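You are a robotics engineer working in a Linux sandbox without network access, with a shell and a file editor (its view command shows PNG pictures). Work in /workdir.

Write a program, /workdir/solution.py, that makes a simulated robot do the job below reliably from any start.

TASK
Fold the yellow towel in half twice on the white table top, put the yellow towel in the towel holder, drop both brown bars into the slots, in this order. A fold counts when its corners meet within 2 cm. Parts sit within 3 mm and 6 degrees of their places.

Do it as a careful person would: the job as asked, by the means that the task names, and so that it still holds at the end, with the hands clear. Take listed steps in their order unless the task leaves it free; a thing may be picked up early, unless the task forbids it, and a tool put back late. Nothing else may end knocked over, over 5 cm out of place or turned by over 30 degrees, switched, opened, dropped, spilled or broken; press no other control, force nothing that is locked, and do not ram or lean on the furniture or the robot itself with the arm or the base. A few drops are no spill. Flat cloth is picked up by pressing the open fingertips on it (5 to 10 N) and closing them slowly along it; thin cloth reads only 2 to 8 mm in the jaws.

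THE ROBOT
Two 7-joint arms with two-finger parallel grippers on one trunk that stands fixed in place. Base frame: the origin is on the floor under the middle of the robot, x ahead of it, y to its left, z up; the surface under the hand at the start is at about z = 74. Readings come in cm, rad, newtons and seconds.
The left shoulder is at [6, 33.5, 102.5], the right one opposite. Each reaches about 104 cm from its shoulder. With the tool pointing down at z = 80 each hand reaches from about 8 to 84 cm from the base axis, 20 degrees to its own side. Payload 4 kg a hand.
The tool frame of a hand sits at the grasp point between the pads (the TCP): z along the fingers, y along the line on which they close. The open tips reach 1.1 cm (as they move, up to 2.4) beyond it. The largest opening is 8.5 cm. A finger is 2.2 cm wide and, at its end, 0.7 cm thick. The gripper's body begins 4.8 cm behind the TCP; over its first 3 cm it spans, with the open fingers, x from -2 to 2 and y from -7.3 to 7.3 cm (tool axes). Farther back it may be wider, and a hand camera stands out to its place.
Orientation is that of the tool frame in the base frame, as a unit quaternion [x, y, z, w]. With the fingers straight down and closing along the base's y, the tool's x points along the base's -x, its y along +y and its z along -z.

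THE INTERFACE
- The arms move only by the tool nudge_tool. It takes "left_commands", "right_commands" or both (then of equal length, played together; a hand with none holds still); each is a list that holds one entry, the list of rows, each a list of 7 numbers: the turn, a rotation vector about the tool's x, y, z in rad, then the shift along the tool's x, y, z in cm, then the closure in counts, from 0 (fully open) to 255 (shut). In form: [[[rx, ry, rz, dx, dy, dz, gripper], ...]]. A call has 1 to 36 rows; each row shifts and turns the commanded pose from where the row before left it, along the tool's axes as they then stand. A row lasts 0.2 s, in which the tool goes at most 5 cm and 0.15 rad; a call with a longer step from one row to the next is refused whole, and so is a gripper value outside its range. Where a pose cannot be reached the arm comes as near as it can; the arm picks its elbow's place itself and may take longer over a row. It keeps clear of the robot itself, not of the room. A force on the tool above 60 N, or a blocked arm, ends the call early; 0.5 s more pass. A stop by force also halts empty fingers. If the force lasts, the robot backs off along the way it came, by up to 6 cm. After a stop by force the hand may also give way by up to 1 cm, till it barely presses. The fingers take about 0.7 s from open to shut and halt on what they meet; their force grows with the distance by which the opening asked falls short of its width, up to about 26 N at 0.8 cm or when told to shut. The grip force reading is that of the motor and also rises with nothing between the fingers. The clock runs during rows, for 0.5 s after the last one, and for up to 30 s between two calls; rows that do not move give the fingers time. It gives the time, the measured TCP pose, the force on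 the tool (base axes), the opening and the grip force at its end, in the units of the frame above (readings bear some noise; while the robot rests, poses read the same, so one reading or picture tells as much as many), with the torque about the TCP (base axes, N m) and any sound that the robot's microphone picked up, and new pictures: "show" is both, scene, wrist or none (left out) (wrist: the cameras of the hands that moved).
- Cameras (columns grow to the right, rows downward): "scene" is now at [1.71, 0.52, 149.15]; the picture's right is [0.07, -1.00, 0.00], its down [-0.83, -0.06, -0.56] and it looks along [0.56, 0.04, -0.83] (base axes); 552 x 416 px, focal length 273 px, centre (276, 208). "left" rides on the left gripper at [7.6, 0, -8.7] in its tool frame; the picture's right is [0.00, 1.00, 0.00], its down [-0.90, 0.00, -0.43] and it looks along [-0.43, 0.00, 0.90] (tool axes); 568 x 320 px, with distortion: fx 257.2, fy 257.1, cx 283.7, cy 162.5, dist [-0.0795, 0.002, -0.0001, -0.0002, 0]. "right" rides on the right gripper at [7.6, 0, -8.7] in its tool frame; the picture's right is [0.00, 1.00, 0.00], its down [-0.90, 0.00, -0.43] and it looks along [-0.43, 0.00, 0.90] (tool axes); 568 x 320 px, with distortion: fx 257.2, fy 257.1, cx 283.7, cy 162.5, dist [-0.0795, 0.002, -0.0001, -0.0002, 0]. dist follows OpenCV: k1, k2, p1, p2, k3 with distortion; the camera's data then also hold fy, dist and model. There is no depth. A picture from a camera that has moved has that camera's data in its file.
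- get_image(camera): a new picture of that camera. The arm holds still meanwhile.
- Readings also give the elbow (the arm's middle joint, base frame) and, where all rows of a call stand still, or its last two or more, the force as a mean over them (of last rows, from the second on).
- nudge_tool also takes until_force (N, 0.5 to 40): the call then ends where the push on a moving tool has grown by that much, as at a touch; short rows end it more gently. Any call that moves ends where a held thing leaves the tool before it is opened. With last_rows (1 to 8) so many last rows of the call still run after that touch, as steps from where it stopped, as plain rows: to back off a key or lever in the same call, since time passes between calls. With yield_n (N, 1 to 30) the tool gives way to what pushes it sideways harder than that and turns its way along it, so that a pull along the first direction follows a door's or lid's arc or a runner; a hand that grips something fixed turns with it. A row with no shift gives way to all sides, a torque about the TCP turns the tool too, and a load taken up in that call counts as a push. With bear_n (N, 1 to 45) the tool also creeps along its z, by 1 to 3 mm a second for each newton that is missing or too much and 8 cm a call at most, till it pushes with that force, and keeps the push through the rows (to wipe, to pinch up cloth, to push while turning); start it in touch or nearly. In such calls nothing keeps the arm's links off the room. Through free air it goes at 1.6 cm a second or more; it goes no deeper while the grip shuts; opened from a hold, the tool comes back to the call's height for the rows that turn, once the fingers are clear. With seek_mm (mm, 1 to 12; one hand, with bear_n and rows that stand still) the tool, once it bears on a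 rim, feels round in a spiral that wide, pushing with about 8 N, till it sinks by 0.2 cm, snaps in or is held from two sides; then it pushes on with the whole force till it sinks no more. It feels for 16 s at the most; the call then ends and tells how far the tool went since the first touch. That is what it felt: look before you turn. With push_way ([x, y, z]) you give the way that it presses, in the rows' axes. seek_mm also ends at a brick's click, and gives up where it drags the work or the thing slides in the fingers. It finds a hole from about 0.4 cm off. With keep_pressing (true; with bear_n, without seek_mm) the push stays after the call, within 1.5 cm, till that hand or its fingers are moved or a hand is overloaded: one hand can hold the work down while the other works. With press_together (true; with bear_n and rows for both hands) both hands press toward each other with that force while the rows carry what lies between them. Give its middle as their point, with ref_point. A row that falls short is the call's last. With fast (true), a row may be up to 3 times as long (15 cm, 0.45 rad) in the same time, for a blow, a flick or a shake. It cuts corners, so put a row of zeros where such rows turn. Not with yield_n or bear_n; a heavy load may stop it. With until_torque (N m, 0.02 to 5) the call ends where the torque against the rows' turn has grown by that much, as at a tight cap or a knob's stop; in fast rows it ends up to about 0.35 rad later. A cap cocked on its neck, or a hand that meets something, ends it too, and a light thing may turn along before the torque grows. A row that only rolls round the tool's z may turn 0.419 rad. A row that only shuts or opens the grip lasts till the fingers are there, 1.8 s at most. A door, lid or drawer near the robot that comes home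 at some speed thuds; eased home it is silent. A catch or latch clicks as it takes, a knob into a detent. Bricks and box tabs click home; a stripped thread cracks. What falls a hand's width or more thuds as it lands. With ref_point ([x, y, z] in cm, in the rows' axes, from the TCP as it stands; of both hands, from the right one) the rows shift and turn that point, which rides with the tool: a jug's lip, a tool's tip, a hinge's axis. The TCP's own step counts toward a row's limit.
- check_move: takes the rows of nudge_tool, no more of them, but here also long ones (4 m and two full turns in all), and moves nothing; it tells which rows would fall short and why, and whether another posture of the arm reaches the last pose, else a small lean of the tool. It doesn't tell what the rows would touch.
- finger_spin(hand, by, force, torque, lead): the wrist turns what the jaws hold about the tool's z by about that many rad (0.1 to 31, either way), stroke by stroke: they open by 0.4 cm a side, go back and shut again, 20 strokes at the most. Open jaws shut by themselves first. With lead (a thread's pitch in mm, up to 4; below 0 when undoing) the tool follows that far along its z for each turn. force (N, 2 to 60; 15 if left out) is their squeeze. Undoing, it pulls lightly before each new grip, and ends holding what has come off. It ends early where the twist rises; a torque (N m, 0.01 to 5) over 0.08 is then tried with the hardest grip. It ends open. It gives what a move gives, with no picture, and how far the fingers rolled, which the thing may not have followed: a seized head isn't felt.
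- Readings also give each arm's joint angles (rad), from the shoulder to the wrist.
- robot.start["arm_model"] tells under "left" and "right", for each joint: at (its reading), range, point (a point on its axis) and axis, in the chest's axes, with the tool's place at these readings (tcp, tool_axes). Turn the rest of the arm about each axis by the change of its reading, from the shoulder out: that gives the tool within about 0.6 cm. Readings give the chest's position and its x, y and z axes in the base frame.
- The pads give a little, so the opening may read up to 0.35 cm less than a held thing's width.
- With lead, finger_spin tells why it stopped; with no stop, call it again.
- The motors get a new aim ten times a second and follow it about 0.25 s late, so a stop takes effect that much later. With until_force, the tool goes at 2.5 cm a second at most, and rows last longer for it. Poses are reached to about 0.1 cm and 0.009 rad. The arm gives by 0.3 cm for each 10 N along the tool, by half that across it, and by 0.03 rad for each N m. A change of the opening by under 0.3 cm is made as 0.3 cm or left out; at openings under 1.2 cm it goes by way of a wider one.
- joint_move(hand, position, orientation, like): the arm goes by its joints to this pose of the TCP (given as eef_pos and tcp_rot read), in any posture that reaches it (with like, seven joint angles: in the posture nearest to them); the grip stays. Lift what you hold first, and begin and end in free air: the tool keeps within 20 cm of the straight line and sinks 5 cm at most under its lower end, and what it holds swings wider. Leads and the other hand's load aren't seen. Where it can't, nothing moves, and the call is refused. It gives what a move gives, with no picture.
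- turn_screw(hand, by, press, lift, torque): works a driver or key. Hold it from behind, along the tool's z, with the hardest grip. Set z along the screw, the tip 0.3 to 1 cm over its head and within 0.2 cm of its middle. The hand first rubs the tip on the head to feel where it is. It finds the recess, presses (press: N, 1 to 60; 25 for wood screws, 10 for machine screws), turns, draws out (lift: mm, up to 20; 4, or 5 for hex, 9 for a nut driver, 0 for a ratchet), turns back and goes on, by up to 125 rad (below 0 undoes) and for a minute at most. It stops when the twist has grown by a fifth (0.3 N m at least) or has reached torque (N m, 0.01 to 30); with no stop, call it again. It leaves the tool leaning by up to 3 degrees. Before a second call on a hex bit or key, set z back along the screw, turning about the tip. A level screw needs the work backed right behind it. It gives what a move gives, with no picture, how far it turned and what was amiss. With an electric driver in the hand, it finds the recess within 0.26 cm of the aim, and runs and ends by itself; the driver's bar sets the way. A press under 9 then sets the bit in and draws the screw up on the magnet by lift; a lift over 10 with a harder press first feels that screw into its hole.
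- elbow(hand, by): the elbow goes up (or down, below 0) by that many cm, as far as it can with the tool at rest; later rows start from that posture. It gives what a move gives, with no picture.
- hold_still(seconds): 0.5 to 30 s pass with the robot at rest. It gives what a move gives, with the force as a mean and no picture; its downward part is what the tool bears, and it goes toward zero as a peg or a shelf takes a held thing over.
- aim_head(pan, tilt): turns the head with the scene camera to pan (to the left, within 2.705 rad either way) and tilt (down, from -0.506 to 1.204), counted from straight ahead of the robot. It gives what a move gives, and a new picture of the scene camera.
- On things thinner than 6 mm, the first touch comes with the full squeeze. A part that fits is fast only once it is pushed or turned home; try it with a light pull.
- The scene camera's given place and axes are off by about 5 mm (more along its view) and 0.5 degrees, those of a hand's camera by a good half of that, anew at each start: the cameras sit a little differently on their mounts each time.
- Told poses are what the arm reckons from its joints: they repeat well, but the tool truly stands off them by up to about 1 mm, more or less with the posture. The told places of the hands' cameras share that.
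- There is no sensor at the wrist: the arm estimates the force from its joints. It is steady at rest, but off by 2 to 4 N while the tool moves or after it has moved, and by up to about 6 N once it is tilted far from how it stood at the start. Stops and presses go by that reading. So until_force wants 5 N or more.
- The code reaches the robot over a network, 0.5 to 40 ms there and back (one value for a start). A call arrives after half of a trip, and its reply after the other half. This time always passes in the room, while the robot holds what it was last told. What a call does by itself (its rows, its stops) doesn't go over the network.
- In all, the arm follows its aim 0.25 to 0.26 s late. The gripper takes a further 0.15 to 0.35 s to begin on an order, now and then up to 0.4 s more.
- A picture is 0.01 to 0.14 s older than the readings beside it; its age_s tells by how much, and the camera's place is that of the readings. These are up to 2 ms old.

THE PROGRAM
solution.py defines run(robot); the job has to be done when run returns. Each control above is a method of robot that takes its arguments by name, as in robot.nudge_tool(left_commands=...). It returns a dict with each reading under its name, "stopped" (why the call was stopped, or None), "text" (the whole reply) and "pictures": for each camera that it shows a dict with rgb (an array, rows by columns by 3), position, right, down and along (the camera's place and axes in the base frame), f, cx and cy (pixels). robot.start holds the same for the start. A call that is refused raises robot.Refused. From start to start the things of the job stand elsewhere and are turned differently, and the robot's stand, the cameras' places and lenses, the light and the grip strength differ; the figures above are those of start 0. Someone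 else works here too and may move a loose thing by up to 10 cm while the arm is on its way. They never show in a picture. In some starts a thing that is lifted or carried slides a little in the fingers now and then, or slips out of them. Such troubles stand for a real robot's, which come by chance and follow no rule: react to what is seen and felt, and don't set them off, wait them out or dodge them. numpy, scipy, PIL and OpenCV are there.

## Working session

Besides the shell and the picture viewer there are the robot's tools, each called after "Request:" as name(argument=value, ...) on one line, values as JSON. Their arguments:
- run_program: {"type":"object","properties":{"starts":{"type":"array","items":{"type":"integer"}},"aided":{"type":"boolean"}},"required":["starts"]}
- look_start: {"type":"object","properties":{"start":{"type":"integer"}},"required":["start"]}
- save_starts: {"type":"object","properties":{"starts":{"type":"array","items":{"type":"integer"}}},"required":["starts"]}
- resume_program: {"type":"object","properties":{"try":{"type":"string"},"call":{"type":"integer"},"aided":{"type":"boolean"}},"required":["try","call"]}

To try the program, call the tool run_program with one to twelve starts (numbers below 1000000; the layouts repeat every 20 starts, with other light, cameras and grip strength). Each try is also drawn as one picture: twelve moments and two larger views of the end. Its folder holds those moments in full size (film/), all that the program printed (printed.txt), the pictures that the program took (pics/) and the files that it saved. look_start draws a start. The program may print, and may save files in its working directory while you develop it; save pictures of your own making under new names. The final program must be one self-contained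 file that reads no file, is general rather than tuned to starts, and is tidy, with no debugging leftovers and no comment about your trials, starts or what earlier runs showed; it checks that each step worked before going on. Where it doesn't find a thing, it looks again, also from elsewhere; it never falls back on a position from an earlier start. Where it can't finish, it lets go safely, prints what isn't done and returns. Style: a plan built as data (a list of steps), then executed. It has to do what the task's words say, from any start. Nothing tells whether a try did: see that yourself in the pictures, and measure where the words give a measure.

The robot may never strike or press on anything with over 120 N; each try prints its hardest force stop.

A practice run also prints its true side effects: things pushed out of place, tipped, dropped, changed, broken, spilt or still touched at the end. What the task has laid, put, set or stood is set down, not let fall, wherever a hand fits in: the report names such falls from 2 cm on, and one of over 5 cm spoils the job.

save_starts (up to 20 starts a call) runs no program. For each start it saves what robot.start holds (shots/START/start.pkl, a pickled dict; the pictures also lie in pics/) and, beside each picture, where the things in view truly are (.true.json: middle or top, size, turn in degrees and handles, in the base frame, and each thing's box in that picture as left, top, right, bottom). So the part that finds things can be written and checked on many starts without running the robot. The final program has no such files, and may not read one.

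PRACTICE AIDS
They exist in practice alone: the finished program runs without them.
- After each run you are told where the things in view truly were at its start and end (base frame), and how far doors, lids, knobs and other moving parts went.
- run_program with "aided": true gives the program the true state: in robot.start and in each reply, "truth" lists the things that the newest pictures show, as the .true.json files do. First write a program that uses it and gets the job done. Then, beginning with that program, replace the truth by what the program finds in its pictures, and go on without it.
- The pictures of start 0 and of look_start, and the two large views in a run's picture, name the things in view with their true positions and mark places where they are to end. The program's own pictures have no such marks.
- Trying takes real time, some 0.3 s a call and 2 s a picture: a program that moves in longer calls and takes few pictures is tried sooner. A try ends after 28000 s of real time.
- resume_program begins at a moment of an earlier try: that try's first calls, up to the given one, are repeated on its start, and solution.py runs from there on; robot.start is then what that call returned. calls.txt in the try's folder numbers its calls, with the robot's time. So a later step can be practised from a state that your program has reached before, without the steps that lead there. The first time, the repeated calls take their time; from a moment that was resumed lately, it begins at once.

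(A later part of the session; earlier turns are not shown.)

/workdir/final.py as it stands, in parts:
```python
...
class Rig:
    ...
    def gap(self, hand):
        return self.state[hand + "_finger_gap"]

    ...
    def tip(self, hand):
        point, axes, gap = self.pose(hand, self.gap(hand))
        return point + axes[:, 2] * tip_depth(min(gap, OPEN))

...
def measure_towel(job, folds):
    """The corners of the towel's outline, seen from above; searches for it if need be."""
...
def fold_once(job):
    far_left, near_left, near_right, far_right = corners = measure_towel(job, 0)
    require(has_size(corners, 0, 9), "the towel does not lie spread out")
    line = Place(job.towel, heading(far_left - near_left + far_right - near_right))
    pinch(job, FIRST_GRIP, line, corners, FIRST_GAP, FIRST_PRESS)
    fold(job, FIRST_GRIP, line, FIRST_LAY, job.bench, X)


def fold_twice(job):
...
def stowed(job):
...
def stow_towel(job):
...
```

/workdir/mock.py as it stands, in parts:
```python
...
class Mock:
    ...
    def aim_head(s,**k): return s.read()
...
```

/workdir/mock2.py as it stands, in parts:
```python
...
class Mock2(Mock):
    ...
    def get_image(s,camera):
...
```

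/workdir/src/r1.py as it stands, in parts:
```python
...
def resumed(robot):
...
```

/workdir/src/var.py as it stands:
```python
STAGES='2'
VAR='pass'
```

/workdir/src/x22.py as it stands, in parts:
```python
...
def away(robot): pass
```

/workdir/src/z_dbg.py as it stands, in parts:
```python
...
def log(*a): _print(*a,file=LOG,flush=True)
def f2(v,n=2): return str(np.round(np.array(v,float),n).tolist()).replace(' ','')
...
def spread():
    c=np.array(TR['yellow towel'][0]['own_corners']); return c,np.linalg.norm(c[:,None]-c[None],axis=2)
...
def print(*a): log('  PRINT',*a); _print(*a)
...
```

```bash
cd /workdir && cat mkres3.py && cat v3.sh && cat build.sh && ls src && sed -n 1,110p runs/111_start237/calls.txt | cut -c1-110 && ls runs/111_start237/pics | head -40
```

```text
# mkres3.py run_start:call ... (unaided runs) -> header; job knowledge recomputed from the run's pictures
import sys,pickle,json,glob,numpy as np,cv2
import final as F
def load(f):
    p=json.load(open(f[:-4]+'.json')); p['rgb']=cv2.imread(f)[...,::-1]; return p
def knowledge(d):
    fs=sorted(glob.glob(d+'/pics/*.png')); left=[f for f in fs if 'left' in f and '000_' not in f]
    g=F.spot_holder(F.View(load([f for f in fs if 'scene' in f][1])),(50,25),25) or F.spot_holder(F.View(load(left[0])),(50,30),25)
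    g=F.measure_holder(F.View(load(left[0])),g)
    return F.fit_holder([F.View(load(f)) for f in left[1:5]],g,calibrate=True)
if __name__=='__main__':
    S=pickle.load(open('shots/0/start.pkl','rb')); T={}
    for a in sys.argv[1:]:
        name,n=a.split(':'); r,s=name.split('_'); d=f'runs/{r}_start{s}'; pl,m=knowledge(d)
        t=float(open(d+'/calls.txt').read().split('\n')[int(n)-1].split()[1])
        T[a]=(t,m.round(5).tolist(),pl.middle[:2].round(2).tolist(),round(float(np.degrees(pl.angle)),2))
    print('ARM=%r\nCHEST=%r\nSTATES=%r'%(S['arm_model'],S['chest position'],T))
    print('''def resumed(robot):
    global SPY
    robot.start.setdefault('arm_model',ARM); robot.start.setdefault('chest position',CHEST)
    SPY=Spy(robot); job=Job(SPY)
    name=min(STATES,key=lambda k:abs(STATES[k][0]-robot.start['t'])); _,m,h,a=STATES[name]
    job.rig.mounts['left']=np.array(m); job.holder=Place(at(h,TABLE),np.radians(a))
    job.towel=job.bench=at(job.holder.middle+[np.clip(50-h[0],-1.5,7),-30.5,0],TABLE); log(name); return job,name
''')
#!/bin/bash
# v3.sh STAGES "python statements" [extra files]
cd /workdir; python3 -c "import sys;print('STAGES=%r\nVAR=%r'%tuple(sys.argv[1:3]))" "$1" "$2" > src/var.py; ./build.sh "src/r1.py src/var.py $3 src/x13.py"; python3 -c "import ast;ast.parse(open('solution.py').read())"
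#!/bin/bash
cd /workdir; cat src/a_base.py src/b_view.py src/c_find.py src/d_rig.py src/e_job.py src/f_plan.py > final.py
if [ "$1" = final ]; then cp final.py solution.py; else cat final.py src/z_dbg.py $1 > solution.py; fi
a_base.py
b_view.py
c_find.py
d_rig.py
e_job.py
e_job_071.py
e_job_081.py
e_job_old.py
e_job_wide.py
f_plan.py
lays.py
r1.py
var.py
x1.py
x10.py
x11.py
x12.py
x13.py
x14.py
x15.py
x16.py
x17.py
x18.py
x19.py
x2.py
x20.py
x21.py
x22.py
x23.py
x24.py
x25_unpinch.py
x3.py
x4b.py
x5.py
x6.py
x7.py
x7_old.py
x8.py
x9.py
z_dbg.py
1 4.3 s joint_move
2 5.3 s hold_still
3 5.3 s get_image
4 10.6 s joint_move
5 11.6 s hold_still
6 11.6 s get_image
7 14.0 s nudge_tool
8 15.0 s hold_still
9 15.0 s get_image
10 17.3 s nudge_tool
11 18.3 s hold_still
12 18.3 s get_image
13 21.6 s nudge_tool
14 22.7 s hold_still
15 22.7 s get_image
16 24.6 s nudge_tool
17 25.6 s hold_still
18 25.6 s get_image
19 27.0 s hold_still
20 27.0 s get_image
21 34.5 s joint_move
22 39.9 s joint_move
23 41.0 s hold_still
24 41.0 s get_image
25 43.9 s nudge_tool
26 44.9 s hold_still
27 44.9 s get_image
28 47.2 s nudge_tool
29 49.3 s nudge_tool
30 58.2 s nudge_tool
31 59.9 s nudge_tool
32 62.9 s nudge_tool
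33 67.8 s nudge_tool
34 75.5 s nudge_tool
35 79.0 s nudge_tool
36 80.4 s nudge_tool
37 85.8 s joint_move
38 87.1 s nudge_tool
39 91.2 s joint_move
40 92.5 s nudge_tool
41 93.5 s hold_still
42 93.5 s get_image
43 94.3 s joint_move
44 95.1 s joint_move
45 96.1 s hold_still
46 96.1 s get_image
47 99.0 s nudge_tool
48 100.0 s hold_still
49 100.0 s get_image
50 101.7 s nudge_tool
51 103.8 s nudge_tool
52 116.6 s nudge_tool
53 118.3 s nudge_tool
54 121.5 s nudge_tool
55 125.7 s nudge_tool
56 133.0 s nudge_tool
57 135.4 s nudge_tool
58 136.7 s nudge_tool
59 139.0 s joint_move
60 140.5 s nudge_tool
61 142.4 s joint_move
62 144.1 s nudge_tool
63 145.1 s hold_still
64 145.1 s get_image
65 145.9 s joint_move
66 146.7 s joint_move
67 147.7 s hold_still
68 147.8 s get_image
69 150.4 s nudge_tool
70 151.4 s hold_still
71 151.5 s get_image
72 153.2 s nudge_tool
73 155.3 s nudge_tool
74 163.0 s nudge_tool
75 164.7 s nudge_tool
76 167.5 s nudge_tool
77 171.7 s nudge_tool
78 173.2 s elbow
79 177.3 s nudge_tool
80 178.3 s hold_still
81 178.3 s get_image
82 182.5 s nudge_tool
83 186.6 s nudge_tool
84 189.6 s nudge_tool
85 190.9 s nudge_tool
86 197.3 s joint_move
87 203.8 s joint_move
88 204.8 s hold_still
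89 204.8 s get_image
90 205.9 s hold_still
91 205.9 s get_image
92 209.2 s joint_move
93 212.2 s joint_move
94 213.3 s nudge_tool
95 214.3 s hold_still
96 214.4 s get_image
97 215.3 s nudge_tool
98 216.3 s hold_still
99 216.3 s get_image
100 218.3 s nudge_tool
101 219.0 s nudge_tool
102 220.9 s nudge_tool
103 222.8 s nudge_tool
104 223.9 s nudge_tool
105 228.0 s nudge_tool
106 228.7 s nudge_tool
107 230.8 s nudge_tool
108 232.5 s nudge_tool
109 234.2 s nudge_tool
110 240.0 s joint_move
000_left.json
000_left.png
000_right.json
000_right.png
000_scene.json
000_scene.png
004_scene.json
004_scene.png
008_left.json
008_left.png
011_left.json
011_left.png
015_left.json
015_left.png
019_left.json
019_left.png
022_left.json
022_left.png
024_scene.json
024_scene.png
030_left.json
030_left.png
033_left.json
033_left.png
054_left.json
054_left.png
058_left.json
058_left.png
062_left.json
062_left.png
081_left.json
081_left.png
085_left.json
085_left.png
089_left.json
089_left.png
101_left.json
101_left.png
111_left.json
111_left.png
```

```bash
cd /workdir && cat src/z_dbg.py && echo ---- && cat src/x13.py && echo ---- && cat src/var.py; python3 - <<'E'
import cv2,numpy as np
rows=[]
for r in ('111_start237','111_start238'):
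    import glob
    fs=[f for f in sorted(glob.glob(f'runs/{r}/pics/*_left.png'))]
    print(r,[f[-12:-9] for f in fs])
    sel=fs[10:16]
    ims=[cv2.imread(f) for f in sel]
    rows.append(np.hstack(ims[:3])); rows.append(np.hstack(ims[3:6]))
cv2.imwrite('/tmp/a.png',np.vstack(rows))
E
```

```text
# ---- debug wrapper
import pickle, sys, traceback
LOG=open('log.txt','w'); HIST=[]; TR={}; NP=[0]; TAG=['']
def log(*a): _print(*a,file=LOG,flush=True)
def f2(v,n=2): return str(np.round(np.array(v,float),n).tolist()).replace(' ','')
class Spy:
    def __init__(s,r): s.r=r; s.start=r.start; s.Refused=r.Refused; s.n=0; s.note(r.start)
    def note(s,r):
        if r.get('pictures') and r.get('truth'):
            seen={}
            for t in r['truth']:
                if 'centre' in t: seen.setdefault(t['name'],{})[tuple(t['centre'])]=t
            TR.update({k:list(v.values()) for k,v in seen.items()})
    def __getattr__(s,name):
        def call(**k):
            r=getattr(s.r,name)(**k); s.n+=1; s.note(r)
            HIST.append(dict(n=s.n,tag=TAG[0],name=name,kw={a:b for a,b in k.items()},r={a:b for a,b in r.items() if a!='pictures'},pic={c:{a:b for a,b in p.items() if a!='rgb'} for c,p in (r.get('pictures') or {}).items()}))
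            if r.get('stopped'): log('   #%d STOP'%s.n,r['stopped'][:110])
            for l in r.get('text','').split('\n'):
                if 'out of reach' in l: log('   #%d'%s.n,l[:150])
            return r
        return call
def wrap(name,after):
    f=globals()[name]
    def g(*a,**k):
        r=f(*a,**k)
        try: after(r,*a,**k)
        except Exception as e: log('   dbg error',name,repr(e))
        return r
    globals()[name]=g
def spread():
    c=np.array(TR['yellow towel'][0]['own_corners']); return c,np.linalg.norm(c[:,None]-c[None],axis=2)
def _towel(r,job,*a):
    c,d=spread(); o=np.array(TR['yellow towel'][0]['corners'])
    log(' #%d towel'%SPY.n,'sides',f2(side_lengths(r),1),'mid-err',f2((r.mean(0)-o.mean(0))[:2],1),'own',f2(c[[3,2,1]]-c[0],1),'F1 %.1f %.1f M %.1f'%(d[0,3],d[1,2],d.max()),'top',TR['yellow towel'][0]['top_z'])
def _holder(r,job,*a):
    t=TR['towel holder'][0]; r=job.holder
    log(' #%d holder'%SPY.n,f2((r.middle-t['centre'])[:2]),'%.2f'%np.degrees(r.angle),t['yaw'],f2(t['centre'][:2],1))
def _bar(r,job,hand,g):
    b,rolled=r; t=min(TR['holder bar'],key=lambda t:apart(t['centre'],b.middle))
    log(' #%d bar'%SPY.n,hand,f2(np.array(t['centre'])-at(job.holder.middle,0),1),'err',f2(b.middle+Z-t['centre']),'%.1f'%((np.degrees(b.angle)-t['yaw']+90)%180-90),'slope %.0f'%np.degrees(b.slope),'tilt',t['tilt'],'ROLLED'*int(rolled))
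def _cloth(r,rig,*a):
    rig.robot.get_image(camera='right'); log('   #%d gaps'%SPY.n,rig.gap('left'),rig.gap('right'),rig.state['left_grasp_force'],rig.state['right_grasp_force'])
def _stowed(r,job):
    c,d=spread(); log(' #%d stowed'%SPY.n,r,'M %.1f'%d.max(),'mid',f2((np.array(TR['yellow towel'][0]['centre'])-TR['towel holder'][0]['centre'])[:2],1),'top',TR['yellow towel'][0]['top_z'])
def _hang(r,rig,*a):
    rig.robot.get_image(camera='right'); c,d=spread(); log('   #%d hang'%SPY.n,f2(c[[3,2,1]]-c[0],1),'gaps',rig.gap('left'),rig.gap('right'),rig.state['left_grasp_force'],rig.state['right_grasp_force'])
wrap('lift',_hang)
wrap('measure_towel',_towel); wrap('look_at_holder',_holder); wrap('line_up',_holder); wrap('locate_bar',_bar); wrap('finish_pinch',_cloth); wrap('stowed',_stowed)
PLAN=[s._replace(check=stowed) if s.name.startswith('put') else s for s in PLAN]
_run=run; _attempt=attempt
def attempt(job,step):
    TAG[0]=step.name; log('#%d t=%.0f'%(SPY.n,job.rig.state['t']),step.name); ok=_attempt(job,step)
    if step.action is survey and ok: m=job.rig.mounts['left']; log('  mount',f2(np.degrees(m[:3])),f2(m[3:])); _holder(0,job)
    pickle.dump(HIST,open('hist.pkl','wb')); return ok
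_print=print
def print(*a): log('  PRINT',*a); _print(*a)
def run(robot):
    global SPY
    SPY=Spy(robot)
    try: _run(SPY)
    except Exception: log(traceback.format_exc()); raise
    finally:
        pickle.dump(HIST,open('hist.pkl','wb'))
        away(robot)
def away(robot):
    try:
        r=Rig(robot); r.state=robot.hold_still(seconds=0.5); r.seat('right',np.array([30,-65.,100]),-QUARTER); r.seat('right',np.array([3,-78.,92]),-QUARTER)
        robot.get_image(camera='right'); robot.aim_head(pan=2.0,tilt=-0.4)
    except Exception as e: log('end',e)
----
def peek(rig,w):
    rig.robot.get_image(camera='right'); c,d=spread(); log('   #%d'%SPY.n,w,f2(c[[3,2,1]]-c[0],1),'top',TR['yellow towel'][0]['top_z'],'g',rig.gap('left'),rig.gap('right'))
_release=release
def release(rig,opening):
    peek(rig,'end'); _release(rig,opening)
def run(robot):
    job,name=resumed(robot); globals()['NAME']=name; log('VAR',STAGES,VAR); exec(VAR,globals())
    try:
        if '1' in STAGES: TAG[0]='fold'; fold_once(job)
        if '2' in STAGES: TAG[0]='fold again'; fold_twice(job)
        if '3' in STAGES: TAG[0]='put'; stow_towel(job); stowed(job)
        else: measure_towel(job,int(max(STAGES)))
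    except (Trouble,robot.Refused) as e: log('trouble',e)
    pickle.dump(HIST,open('hist.pkl','wb')); away(robot)
----
STAGES='2'
VAR='pass'
111_start237 ['000', '008', '011', '015', '019', '022', '030', '033', '054', '058', '062', '081', '085', '089', '101', '111', '140', '143', '153', '163', '167', '170', '198', '201', '211', '220', '225', '228', '232', '235']
111_start238 ['000', '008', '011', '015', '019', '022', '030', '034', '054', '058', '062', '081', '085', '089', '101', '111', '140', '143', '154', '161', '164', '174', '184', '188', '191', '219', '222', '232', '241', '245', '248', '253', '256']
```

View /tmp/a.png

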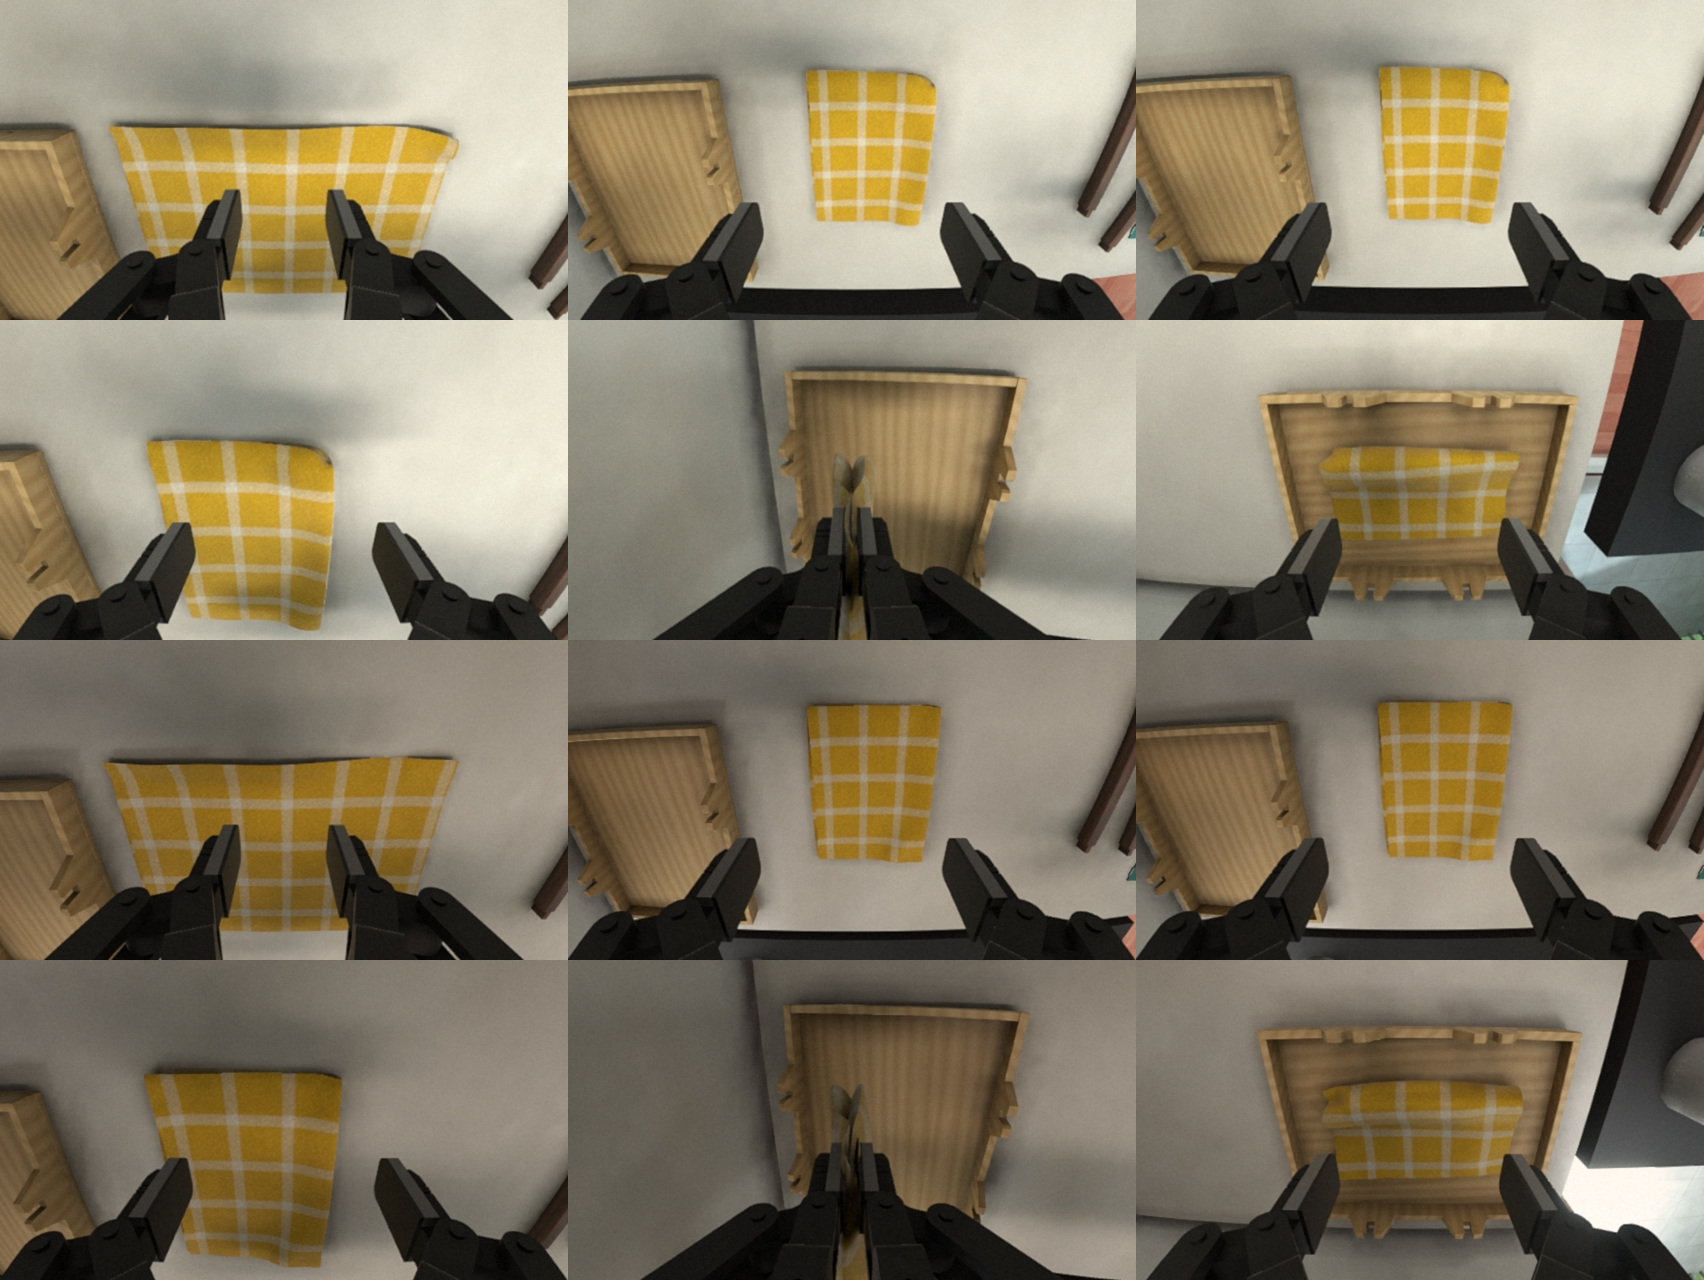

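```bash
cd /workdir && for r in 111_start237 111_start238 111_start236 110_start229; do echo $r; grep -n -E "get_image" runs/$r/calls.txt | sed -n 9,17p | tr '\n' ';'; echo; done; cat > src/x26.py <<'E'
def peek(rig,w):
    rig.robot.get_image(camera='right'); c,d=spread(); log('   #%d'%SPY.n,w,f2(c[[3,2,1]]-c[0],1),'c0',f2(c[0],1),'g',rig.gap('left'),rig.gap('right'))
_release=release
def release(rig,opening):
    peek(rig,'end'); _release(rig,opening)
def run(robot):
    job,name=resumed(robot); globals()['NAME']=name; log('VAR',STAGES,VAR); exec(VAR,globals())
    try:
        if '1' in STAGES: TAG[0]='fold'; fold_once(job)
        if '2' in STAGES: TAG[0]='fold again'; fold_twice(job)
        if '3' in STAGES: TAG[0]='put'; stow_towel(job); stowed(job); c,d=spread(); log('  final',f2(c[[3,2,1]]-c[0],1))
        else: measure_towel(job,int(max(STAGES)))
    except (Trouble,robot.Refused) as e: log('trouble',e)
    pickle.dump(HIST,open('hist.pkl','wb')); away(robot)
E
sed -i 's#src/x13.py#src/x26.py#' v3.sh; cat v3.sh
```

```text
111_start237
27:27 44.9 s get_image;42:42 93.5 s get_image;46:46 96.1 s get_image;49:49 100.0 s get_image;64:64 145.1 s get_image;68:68 147.8 s get_image;71:71 151.5 s get_image;81:81 178.3 s get_image;89:89 204.8 s get_image;
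111_start238
27:27 57.2 s get_image;42:42 104.5 s get_image;46:46 107.1 s get_image;49:49 110.4 s get_image;64:64 149.5 s get_image;68:68 152.0 s get_image;71:71 155.0 s get_image;81:81 181.6 s get_image;89:89 208.9 s get_image;
111_start236
27:27 45.5 s get_image;42:42 102.2 s get_image;46:46 105.0 s get_image;49:49 108.4 s get_image;64:64 149.9 s get_image;68:68 152.6 s get_image;71:71 155.8 s get_image;81:81 182.8 s get_image;89:89 209.0 s get_image;
110_start229
27:27 44.7 s get_image;42:42 108.5 s get_image;46:46 111.3 s get_image;49:49 115.2 s get_image;64:64 156.6 s get_image;68:68 159.3 s get_image;71:71 163.1 s get_image;81:81 191.3 s get_image;89:89 216.9 s get_image;
#!/bin/bash
# v3.sh STAGES "python statements" [extra files]
cd /workdir; python3 -c "import sys;print('STAGES=%r\nVAR=%r'%tuple(sys.argv[1:3]))" "$1" "$2" > src/var.py; ./build.sh "src/r1.py src/var.py $3 src/x26.py"; python3 -c "import ast;ast.parse(open('solution.py').read())"
```

```bash
cd /workdir && python3 mkres3.py 111_237:64 111_238:64 111_236:64 110_229:64 > src/r1.py && ./v3.sh 3 pass && tail -12 src/r1.py | cut -c1-300
```

```text
ARM={'left': {'at': [-0.06318, 0.40527, -0.49951, 1.37776, 0.19164, 1.40639, 2.70735], 'range': [[-3.05433, 3.05433], [-2.19911, 2.19911], [-3.05433, 3.05433], [0.03491, 2.53073], [-3.05433, 3.05433], [-2.04204, 2.04204], [-3.05433, 3.05433]], 'point': [[6.0, 33.0, -12.84], [5.97, 33.54, 0.0], [14.2
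CHEST=[-0.02, -0.01, 102.49]
STATES={'111_237:64': (145.1, [0.00256, 0.00551, -0.00253, -0.01809, 0.17845, 0.10521], [44.02, 35.67], 0.11), '111_238:64': (149.5, [-0.00949, 0.00771, -0.00213, -0.09787, 0.21635, 0.45365], [39.03, 40.56], 0.05), '111_236:64': (149.9, [-0.00477, -0.0015, 0.00641, 0.25446, -0.22256, -0.06254], [43.
def resumed(robot):
    global SPY
    robot.start.setdefault('arm_model',ARM); robot.start.setdefault('chest position',CHEST)
    SPY=Spy(robot); job=Job(SPY)
    name=min(STATES,key=lambda k:abs(STATES[k][0]-robot.start['t'])); _,m,h,a=STATES[name]
    job.rig.mounts['left']=np.array(m); job.holder=Place(at(h,TABLE),np.radians(a))
    job.towel=job.bench=at(job.holder.middle+[np.clip(50-h[0],-1.5,7),-30.5,0],TABLE); log(name); return job,name
```

Request:
resume_program(try="111_start237", call=64, aided=true)

```text
start 237: the program ran to its end; ended at 212 s after 33 calls; force stops 0; side effects: none; picture: runs/112_start237/film.png
truly, at the start (base frame, cm): yellow towel middle [51.5, -1.2, 74.1], its own corners [[61.2, 22.4, 74.1], [32.8, 15.8, 74.1], [41.8, -24.5, 74.1], [70.4, -18.3, 74.1]], 100% lying open; white table top top [58.5, -21.5, 74.0], turned 90.0 degrees; towel holder top [44.0, 35.5, 74.8], turned 90.0 degrees; holder bar middle [52.3, -28.2, 75.0], turned 177.0 degrees; holder bar middle [44.3, -38.1, 75.0], turned 167.0 degrees; towel holder middle [44.0, 35.5, 77.0], turned -90.0 degrees; teal mailer left inner wall middle [38.5, -43.8, 74.1], turned to 0.0 degrees (shut 90.0, open 0.0); teal mailer left wall top middle [38.5, -46.7, 74.1], turned to 0.0 degrees (shut 90.0, open 0.0); teal mailer left back ear middle [46.4, -50.4, 74.1], turned to 0.0 degrees (shut 90.0, open 0.0); teal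 mailer left lid wing middle [54.6, -51.6, 74.1], turned to 0.0 degrees (shut 90.0, open 0.0); teal mailer left outer wall middle [38.5, -49.7, 74.1], turned to -0.0 degrees (shut 90.0, open 0.0)
truly, at the end (base frame, cm): yellow towel middle [44.0, 34.8, 75.6], its own corners [[33.6, 40.7, 75.4], [34.1, 39.8, 74.9], [34.1, 40.6, 75.1], [33.9, 40.7, 75.2]], 21% lying open; towel holder top [44.0, 35.5, 74.8], turned 90.0 degrees; towel holder middle [44.0, 35.5, 77.0], turned -90.0 degrees; teal mailer right front ear middle [30.6, -71.6, 74.1], turned to -0.0 degrees (shut 90.0, open 0.0); teal mailer front wall middle [30.5, -61.0, 74.1], turned to 0.0 degrees (shut 90.0, open 0.0); teal mailer right inner wall middle [38.5, -78.2, 74.1], turned to 0.0 degrees (shut 90.0, open 0.0); teal mailer right wall top middle [38.5, -75.2, 74.1], turned to 0.0 degrees (shut 90.0, open 0.0); teal mailer right outer wall middle [38.5, -72.2, 74.1], turned to -0.0 degrees (shut 90.0, open 0.0); teal mailer middle [38.5, -61.0, 74.1], turned -90.0 degrees
truly, parts that move: teal mailer left inner wall turns from 90 (shut) to 0 (open) degrees: 0 at the start, 0 to 0 on the way, 0 at the end; teal mailer left wall top turns from 90 (shut) to 0 (open) degrees: 0 at the start, 0 to 0 on the way, 0 at the end; teal mailer left back ear turns from 90 (shut) to 0 (open) degrees: 0 at the start, 0 to 0 on the way, 0 at the end; teal mailer left lid wing turns from 90 (shut) to 0 (open) degrees: 0 at the start, 0 to 0 on the way, 0 at the end; teal mailer left outer wall turns from 90 (shut) to 0 (open) degrees: -0 at the start, -0 to -0 on the way, -0 at the end; teal mailer front wall turns from 90 (shut) to 0 (open) degrees: 0 at the start, 0 to 0 on the way, 0 at the end;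 teal mailer left front ear turns from 90 (shut) to 0 (open) degrees: -0 at the start, -0 to -0 on the way, -0 at the end; teal mailer back wall turns from 90 (shut) to 0 (open) degrees: -0 at the start, -0 to -0 on the way, -0 at the end
```

Request:
resume_program(try="111_start238", call=64, aided=true)

```text
start 238: the program ran to its end; ended at 216 s after 33 calls; force stops 0; side effects: none; picture: runs/113_start238/film.png
truly, at the start (base frame, cm): yellow towel middle [38.2, 4.9, 74.1], its own corners [[54.9, 24.1, 74.1], [25.8, 27.1, 74.1], [21.5, -14.0, 74.1], [50.6, -17.4, 74.1]], 100% lying open; white table top top [53.5, -16.5, 74.0], turned 90.0 degrees; towel holder top [39.0, 40.5, 74.8], turned 90.0 degrees; holder bar middle [48.7, -23.0, 75.0], turned 176.0 degrees; holder bar middle [47.7, -30.1, 75.0], turned -177.0 degrees; towel holder middle [39.0, 40.5, 77.0], turned -90.0 degrees; teal mailer left inner wall middle [33.5, -38.8, 74.1], turned to 0.0 degrees (shut 90.0, open 0.0); teal mailer left lid wing middle [49.6, -46.6, 74.1], turned to 0.0 degrees (shut 90.0, open 0.0); teal mailer left back ear middle [41.4, -45.4, 74.1], turned to 0.0 degrees (shut 90.0, open 0.0); teal mailer left wall top middle [33.5, -41.8, 74.1], turned to 0.0 degrees (shut 90.0, open 0.0); teal mailer left outer wall middle [33.5, -44.7, 74.1], turned to -0.0 degrees (shut 90.0, open 0.0)
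truly, at the end (base frame, cm): yellow towel middle [39.0, 39.8, 75.7], its own corners [[28.6, 45.6, 75.4], [28.8, 44.5, 74.9], [29.2, 45.7, 75.1], [29.0, 45.8, 75.4]], 22% lying open; towel holder top [39.0, 40.5, 74.8], turned 90.0 degrees; towel holder middle [39.0, 40.5, 77.0], turned -90.0 degrees; teal mailer right front ear middle [25.6, -66.6, 74.1], turned to -0.0 degrees (shut 90.0, open 0.0); teal mailer right inner wall middle [33.5, -73.2, 74.1], turned to 0.0 degrees (shut 90.0, open 0.0); teal mailer front wall middle [25.5, -56.0, 74.1], turned to 0.0 degrees (shut 90.0, open 0.0); teal mailer right wall top middle [33.5, -70.2, 74.1], turned to 0.0 degrees (shut 90.0, open 0.0); teal mailer right outer wall middle [33.5, -67.2, 74.1], turned to -0.0 degrees (shut 90.0, open 0.0); filter lever middle [28.6, -101.0, 74.9], turned -120.0 degrees; sesame brittle packet middle [38.5, -83.2, 75.3], turned -2.0 degrees; teal mailer middle [33.5, -56.0, 74.1], turned -90.0 degrees
truly, parts that move: teal mailer left inner wall turns from 90 (shut) to 0 (open) degrees: 0 at the start, 0 to 0 on the way, 0 at the end; teal mailer left lid wing turns from 90 (shut) to 0 (open) degrees: 0 at the start, 0 to 0 on the way, 0 at the end; teal mailer left back ear turns from 90 (shut) to 0 (open) degrees: 0 at the start, 0 to 0 on the way, 0 at the end; teal mailer left wall top turns from 90 (shut) to 0 (open) degrees: 0 at the start, 0 to 0 on the way, 0 at the end; teal mailer left outer wall turns from 90 (shut) to 0 (open) degrees: -0 at the start, -0 to -0 on the way, -0 at the end; teal mailer back wall turns from 90 (shut) to 0 (open) degrees: -0 at the start, -0 to -0 on the way, -0 at the end; teal mailer right outer wall turns from 90 (shut) to 0 (open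) degrees: -0 at the start, -0 to -0 on the way, -0 at the end; teal mailer right back ear turns from 90 (shut) to 0 (open) degrees: 0 at the start, 0 to 0 on the way, 0 at the end
```

```bash
cd /workdir && for d in $(ls -dt runs/* | head -2); do echo $d; cat $d/log.txt; done
```

```text
runs/113_start238
111_238:64
VAR 3 pass
 #4 towel sides [20.7,15.2,21.6,15.1] mid-err [-0.1,-0.0] own [[0.4,0.2,0.0],[0.8,-0.1,-0.3],[0.2,-1.0,-0.5]] F1 0.4 1.1 M 1.3 top 75.9
   #12 gaps 0.61 0.75 26.4 31.8
   #14 hang [[0.6,-0.2,-0.5],[1.6,-2.2,-0.8],[1.5,-2.5,-0.2]] gaps 0.54 0.68 24.4 28.1
   #16 left hand out of reach, approached as far as the arm can: row 1
   #22 end [[0.5,0.4,0.1],[0.7,0.4,-0.3],[0.4,-0.9,-0.5]] c0 [28.4,44.8,75.4] g 0.54 0.68
 #28 holder [-0.0,0.07] -0.01 -90.0 [39.0,40.5]
 #28 stowed True M 1.4 mid [0.0,-0.7] top 78.5
  final [[0.4,0.2,0.0],[0.6,0.1,-0.3],[0.2,-1.1,-0.5]]
runs/112_start237
111_237:64
VAR 3 pass
 #4 towel sides [20.6,15.0,20.5,15.1] mid-err [0.1,-0.3] own [[0.1,0.0,-0.2],[0.4,-0.3,-0.3],[0.4,-1.2,-0.5]] F1 0.2 0.9 M 1.4 top 76.0
   #12 gaps 0.68 0.84 19.5 31.6
   #14 hang [[0.3,-0.1,-0.4],[0.6,-0.6,-0.4],[1.3,-2.1,0.0]] gaps 0.48 0.68 32.0 25.6
   #16 left hand out of reach, approached as far as the arm can: row 1
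   #22 end [[0.4,0.2,-0.2],[0.6,0.0,-0.3],[0.6,-0.8,-0.5]] c0 [33.5,40.5,75.4] g 0.48 0.68
 #28 holder [0.01,0.18] 0.10 -90.0 [44.0,35.5]
 #28 stowed True M 1.1 mid [0.0,-0.7] top 78.0
  final [[0.3,0.0,-0.2],[0.5,-0.1,-0.3],[0.5,-0.9,-0.5]]
```

```bash
cd /workdir && cat > src/x27.py <<'E'
def run(robot):
    job,name=resumed(robot); rig=job.rig
    rig.robot.get_image(camera='right'); rig.robot.get_image(camera='left'); c,d=spread(); log('t',robot.start['t'],f2(c[[3,2,1]]-c[0],1),'c0',f2(c[0],1),'g',rig.gap('left'),rig.gap('right'),'tips',f2(rig.tip('left'),1),f2(rig.tip('right'),1))
    robot.aim_head(pan=2.0,tilt=-0.4)
E
./build.sh "src/r1.py src/x27.py"
```

```text
(no output)
```

Request:
resume_program(try="111_start237", call=81, aided=true)

```text
start 237: the program ran to its end; ended at 181 s after 3 calls; force stops 0; side effects: yellow towel is still touched; picture: runs/114_start237/film.png
truly, at the start (base frame, cm): yellow towel middle [51.5, -1.2, 74.1], its own corners [[61.2, 22.4, 74.1], [32.8, 15.8, 74.1], [41.8, -24.5, 74.1], [70.4, -18.3, 74.1]], 100% lying open; white table top top [58.5, -21.5, 74.0], turned 90.0 degrees; towel holder top [44.0, 35.5, 74.8], turned 90.0 degrees; holder bar middle [52.3, -28.2, 75.0], turned 177.0 degrees; holder bar middle [44.3, -38.1, 75.0], turned 167.0 degrees; towel holder middle [44.0, 35.5, 77.0], turned -90.0 degrees; teal mailer left inner wall middle [38.5, -43.8, 74.1], turned to 0.0 degrees (shut 90.0, open 0.0); teal mailer left wall top middle [38.5, -46.7, 74.1], turned to 0.0 degrees (shut 90.0, open 0.0); teal mailer left back ear middle [46.4, -50.4, 74.1], turned to 0.0 degrees (shut 90.0, open 0.0); teal mailer left lid wing middle [54.6, -51.6, 74.1], turned to 0.0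 degrees (shut 90.0, open 0.0); teal mailer left outer wall middle [38.5, -49.7, 74.1], turned to -0.0 degrees (shut 90.0, open 0.0)
truly, at the end (base frame, cm): yellow towel middle [43.7, 35.9, 91.9], its own corners [[33.2, 38.0, 87.2], [34.2, 35.4, 86.7], [34.0, 36.5, 86.4], [33.6, 37.6, 86.6]], 9% lying open; towel holder top [44.0, 35.5, 74.8], turned 90.0 degrees; towel holder middle [44.0, 35.5, 77.0], turned -90.0 degrees
truly, parts that move: teal mailer left inner wall turns from 90 (shut) to 0 (open) degrees: 0 at the start, 0 to 0 on the way, 0 at the end; teal mailer left wall top turns from 90 (shut) to 0 (open) degrees: 0 at the start, 0 to 0 on the way, 0 at the end; teal mailer left back ear turns from 90 (shut) to 0 (open) degrees: 0 at the start, 0 to 0 on the way, 0 at the end; teal mailer left lid wing turns from 90 (shut) to 0 (open) degrees: 0 at the start, 0 to 0 on the way, 0 at the end; teal mailer left outer wall turns from 90 (shut) to 0 (open) degrees: -0 at the start, -0 to -0 on the way, -0 at the end; teal mailer left front ear turns from 90 (shut) to 0 (open) degrees: -0 at the start, -0 to -0 on the way, -0 at the end; teal mailer back wall turns from 90 (shut) to 0 (open) degrees: -0 at the start, -0 to -0 on the way, -0 at the end
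```

Request:
resume_program(try="111_start238", call=81, aided=true)

```text
start 238: the program ran to its end; ended at 184 s after 3 calls; force stops 0; side effects: yellow towel is still touched; picture: runs/115_start238/film.png
truly, at the start (base frame, cm): yellow towel middle [38.2, 4.9, 74.1], its own corners [[54.9, 24.1, 74.1], [25.8, 27.1, 74.1], [21.5, -14.0, 74.1], [50.6, -17.4, 74.1]], 100% lying open; white table top top [53.5, -16.5, 74.0], turned 90.0 degrees; towel holder top [39.0, 40.5, 74.8], turned 90.0 degrees; holder bar middle [48.7, -23.0, 75.0], turned 176.0 degrees; holder bar middle [47.7, -30.1, 75.0], turned -177.0 degrees; towel holder middle [39.0, 40.5, 77.0], turned -90.0 degrees; teal mailer left inner wall middle [33.5, -38.8, 74.1], turned to 0.0 degrees (shut 90.0, open 0.0); teal mailer left lid wing middle [49.6, -46.6, 74.1], turned to 0.0 degrees (shut 90.0, open 0.0); teal mailer left back ear middle [41.4, -45.4, 74.1], turned to 0.0 degrees (shut 90.0, open 0.0); teal mailer left wall top middle [33.5, -41.8, 74.1], turned to 0.0 degrees (shut 90.0, open 0.0); teal mailer left outer wall middle [33.5, -44.7, 74.1], turned to -0.0 degrees (shut 90.0, open 0.0)
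truly, at the end (base frame, cm): yellow towel middle [39.0, 40.9, 91.8], its own corners [[28.3, 42.3, 87.4], [31.1, 39.0, 86.5], [29.6, 41.9, 86.2], [29.1, 42.7, 86.5]], 9% lying open; towel holder top [39.0, 40.5, 74.8], turned 90.0 degrees; towel holder middle [39.0, 40.5, 77.0], turned -90.0 degrees
truly, parts that move: teal mailer left inner wall turns from 90 (shut) to 0 (open) degrees: 0 at the start, 0 to 0 on the way, 0 at the end; teal mailer left lid wing turns from 90 (shut) to 0 (open) degrees: 0 at the start, 0 to 0 on the way, 0 at the end; teal mailer left back ear turns from 90 (shut) to 0 (open) degrees: 0 at the start, 0 to 0 on the way, 0 at the end; teal mailer left wall top turns from 90 (shut) to 0 (open) degrees: 0 at the start, 0 to 0 on the way, 0 at the end; teal mailer left outer wall turns from 90 (shut) to 0 (open) degrees: -0 at the start, -0 to -0 on the way, -0 at the end; teal mailer left front ear turns from 90 (shut) to 0 (open) degrees: -0 at the start, -0 to -0 on the way, -0 at the end; teal mailer back wall turns from 90 (shut) to 0 (open) degrees: -0 at the start, -0 to -0 on the way, -0 at the end
```

```bash
cd /workdir && for d in $(ls -dt runs/* | head -2); do echo $d; cat $d/log.txt; ls $d/pics; done
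```

```text
runs/115_start238
110_229:64
t 181.6 [[0.7,0.5,-0.9],[1.2,-0.3,-1.2],[2.7,-3.2,-0.9]] c0 [28.4,42.3,87.4] g 0.54 0.65 tips [47.6,40.6,93.0] [30.5,40.6,93.1]
104_left.json
104_left.png
105_right.json
105_right.png
106_left.json
106_left.png
107_scene.json
107_scene.png
runs/114_start237
110_229:64
t 178.3 [[0.4,-0.3,-0.6],[0.8,-1.4,-0.8],[1.0,-2.5,-0.6]] c0 [33.2,37.9,87.3] g 0.48 0.72 tips [52.6,35.7,93.0] [35.4,35.7,93.0]
104_left.json
104_left.png
105_right.json
105_right.png
106_left.json
106_left.png
107_scene.json
107_scene.png
```

```bash
cd /workdir && python3 - <<'E'
import cv2,numpy as np,glob
ims=[cv2.imread(f)[60:320,134:434] for f in ['runs/114_start237/pics/105_right.png','runs/115_start238/pics/105_right.png']]
for r in ('112_start237','113_start238'):
    fs=sorted(glob.glob(f'runs/{r}/pics/*_right.png')); print(fs)
    ims+=[cv2.imread(f)[60:320,134:434] for f in fs[-4:-2]]
cv2.imwrite('/tmp/a.png',cv2.resize(np.vstack([np.hstack(ims[:3]),np.hstack(ims[3:6])]),None,fx=1.7,fy=1.7,interpolation=cv2.INTER_CUBIC))
E
ls runs | wc -l; grep -l "stowed" runs/*/log.txt | wc -l
```

```text
['runs/112_start237/pics/096_right.png', 'runs/112_start237/pics/098_right.png', 'runs/112_start237/pics/108_right.png', 'runs/112_start237/pics/120_right.png']
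['runs/113_start238/pics/096_right.png', 'runs/113_start238/pics/098_right.png', 'runs/113_start238/pics/108_right.png', 'runs/113_start238/pics/120_right.png']
339
115
```

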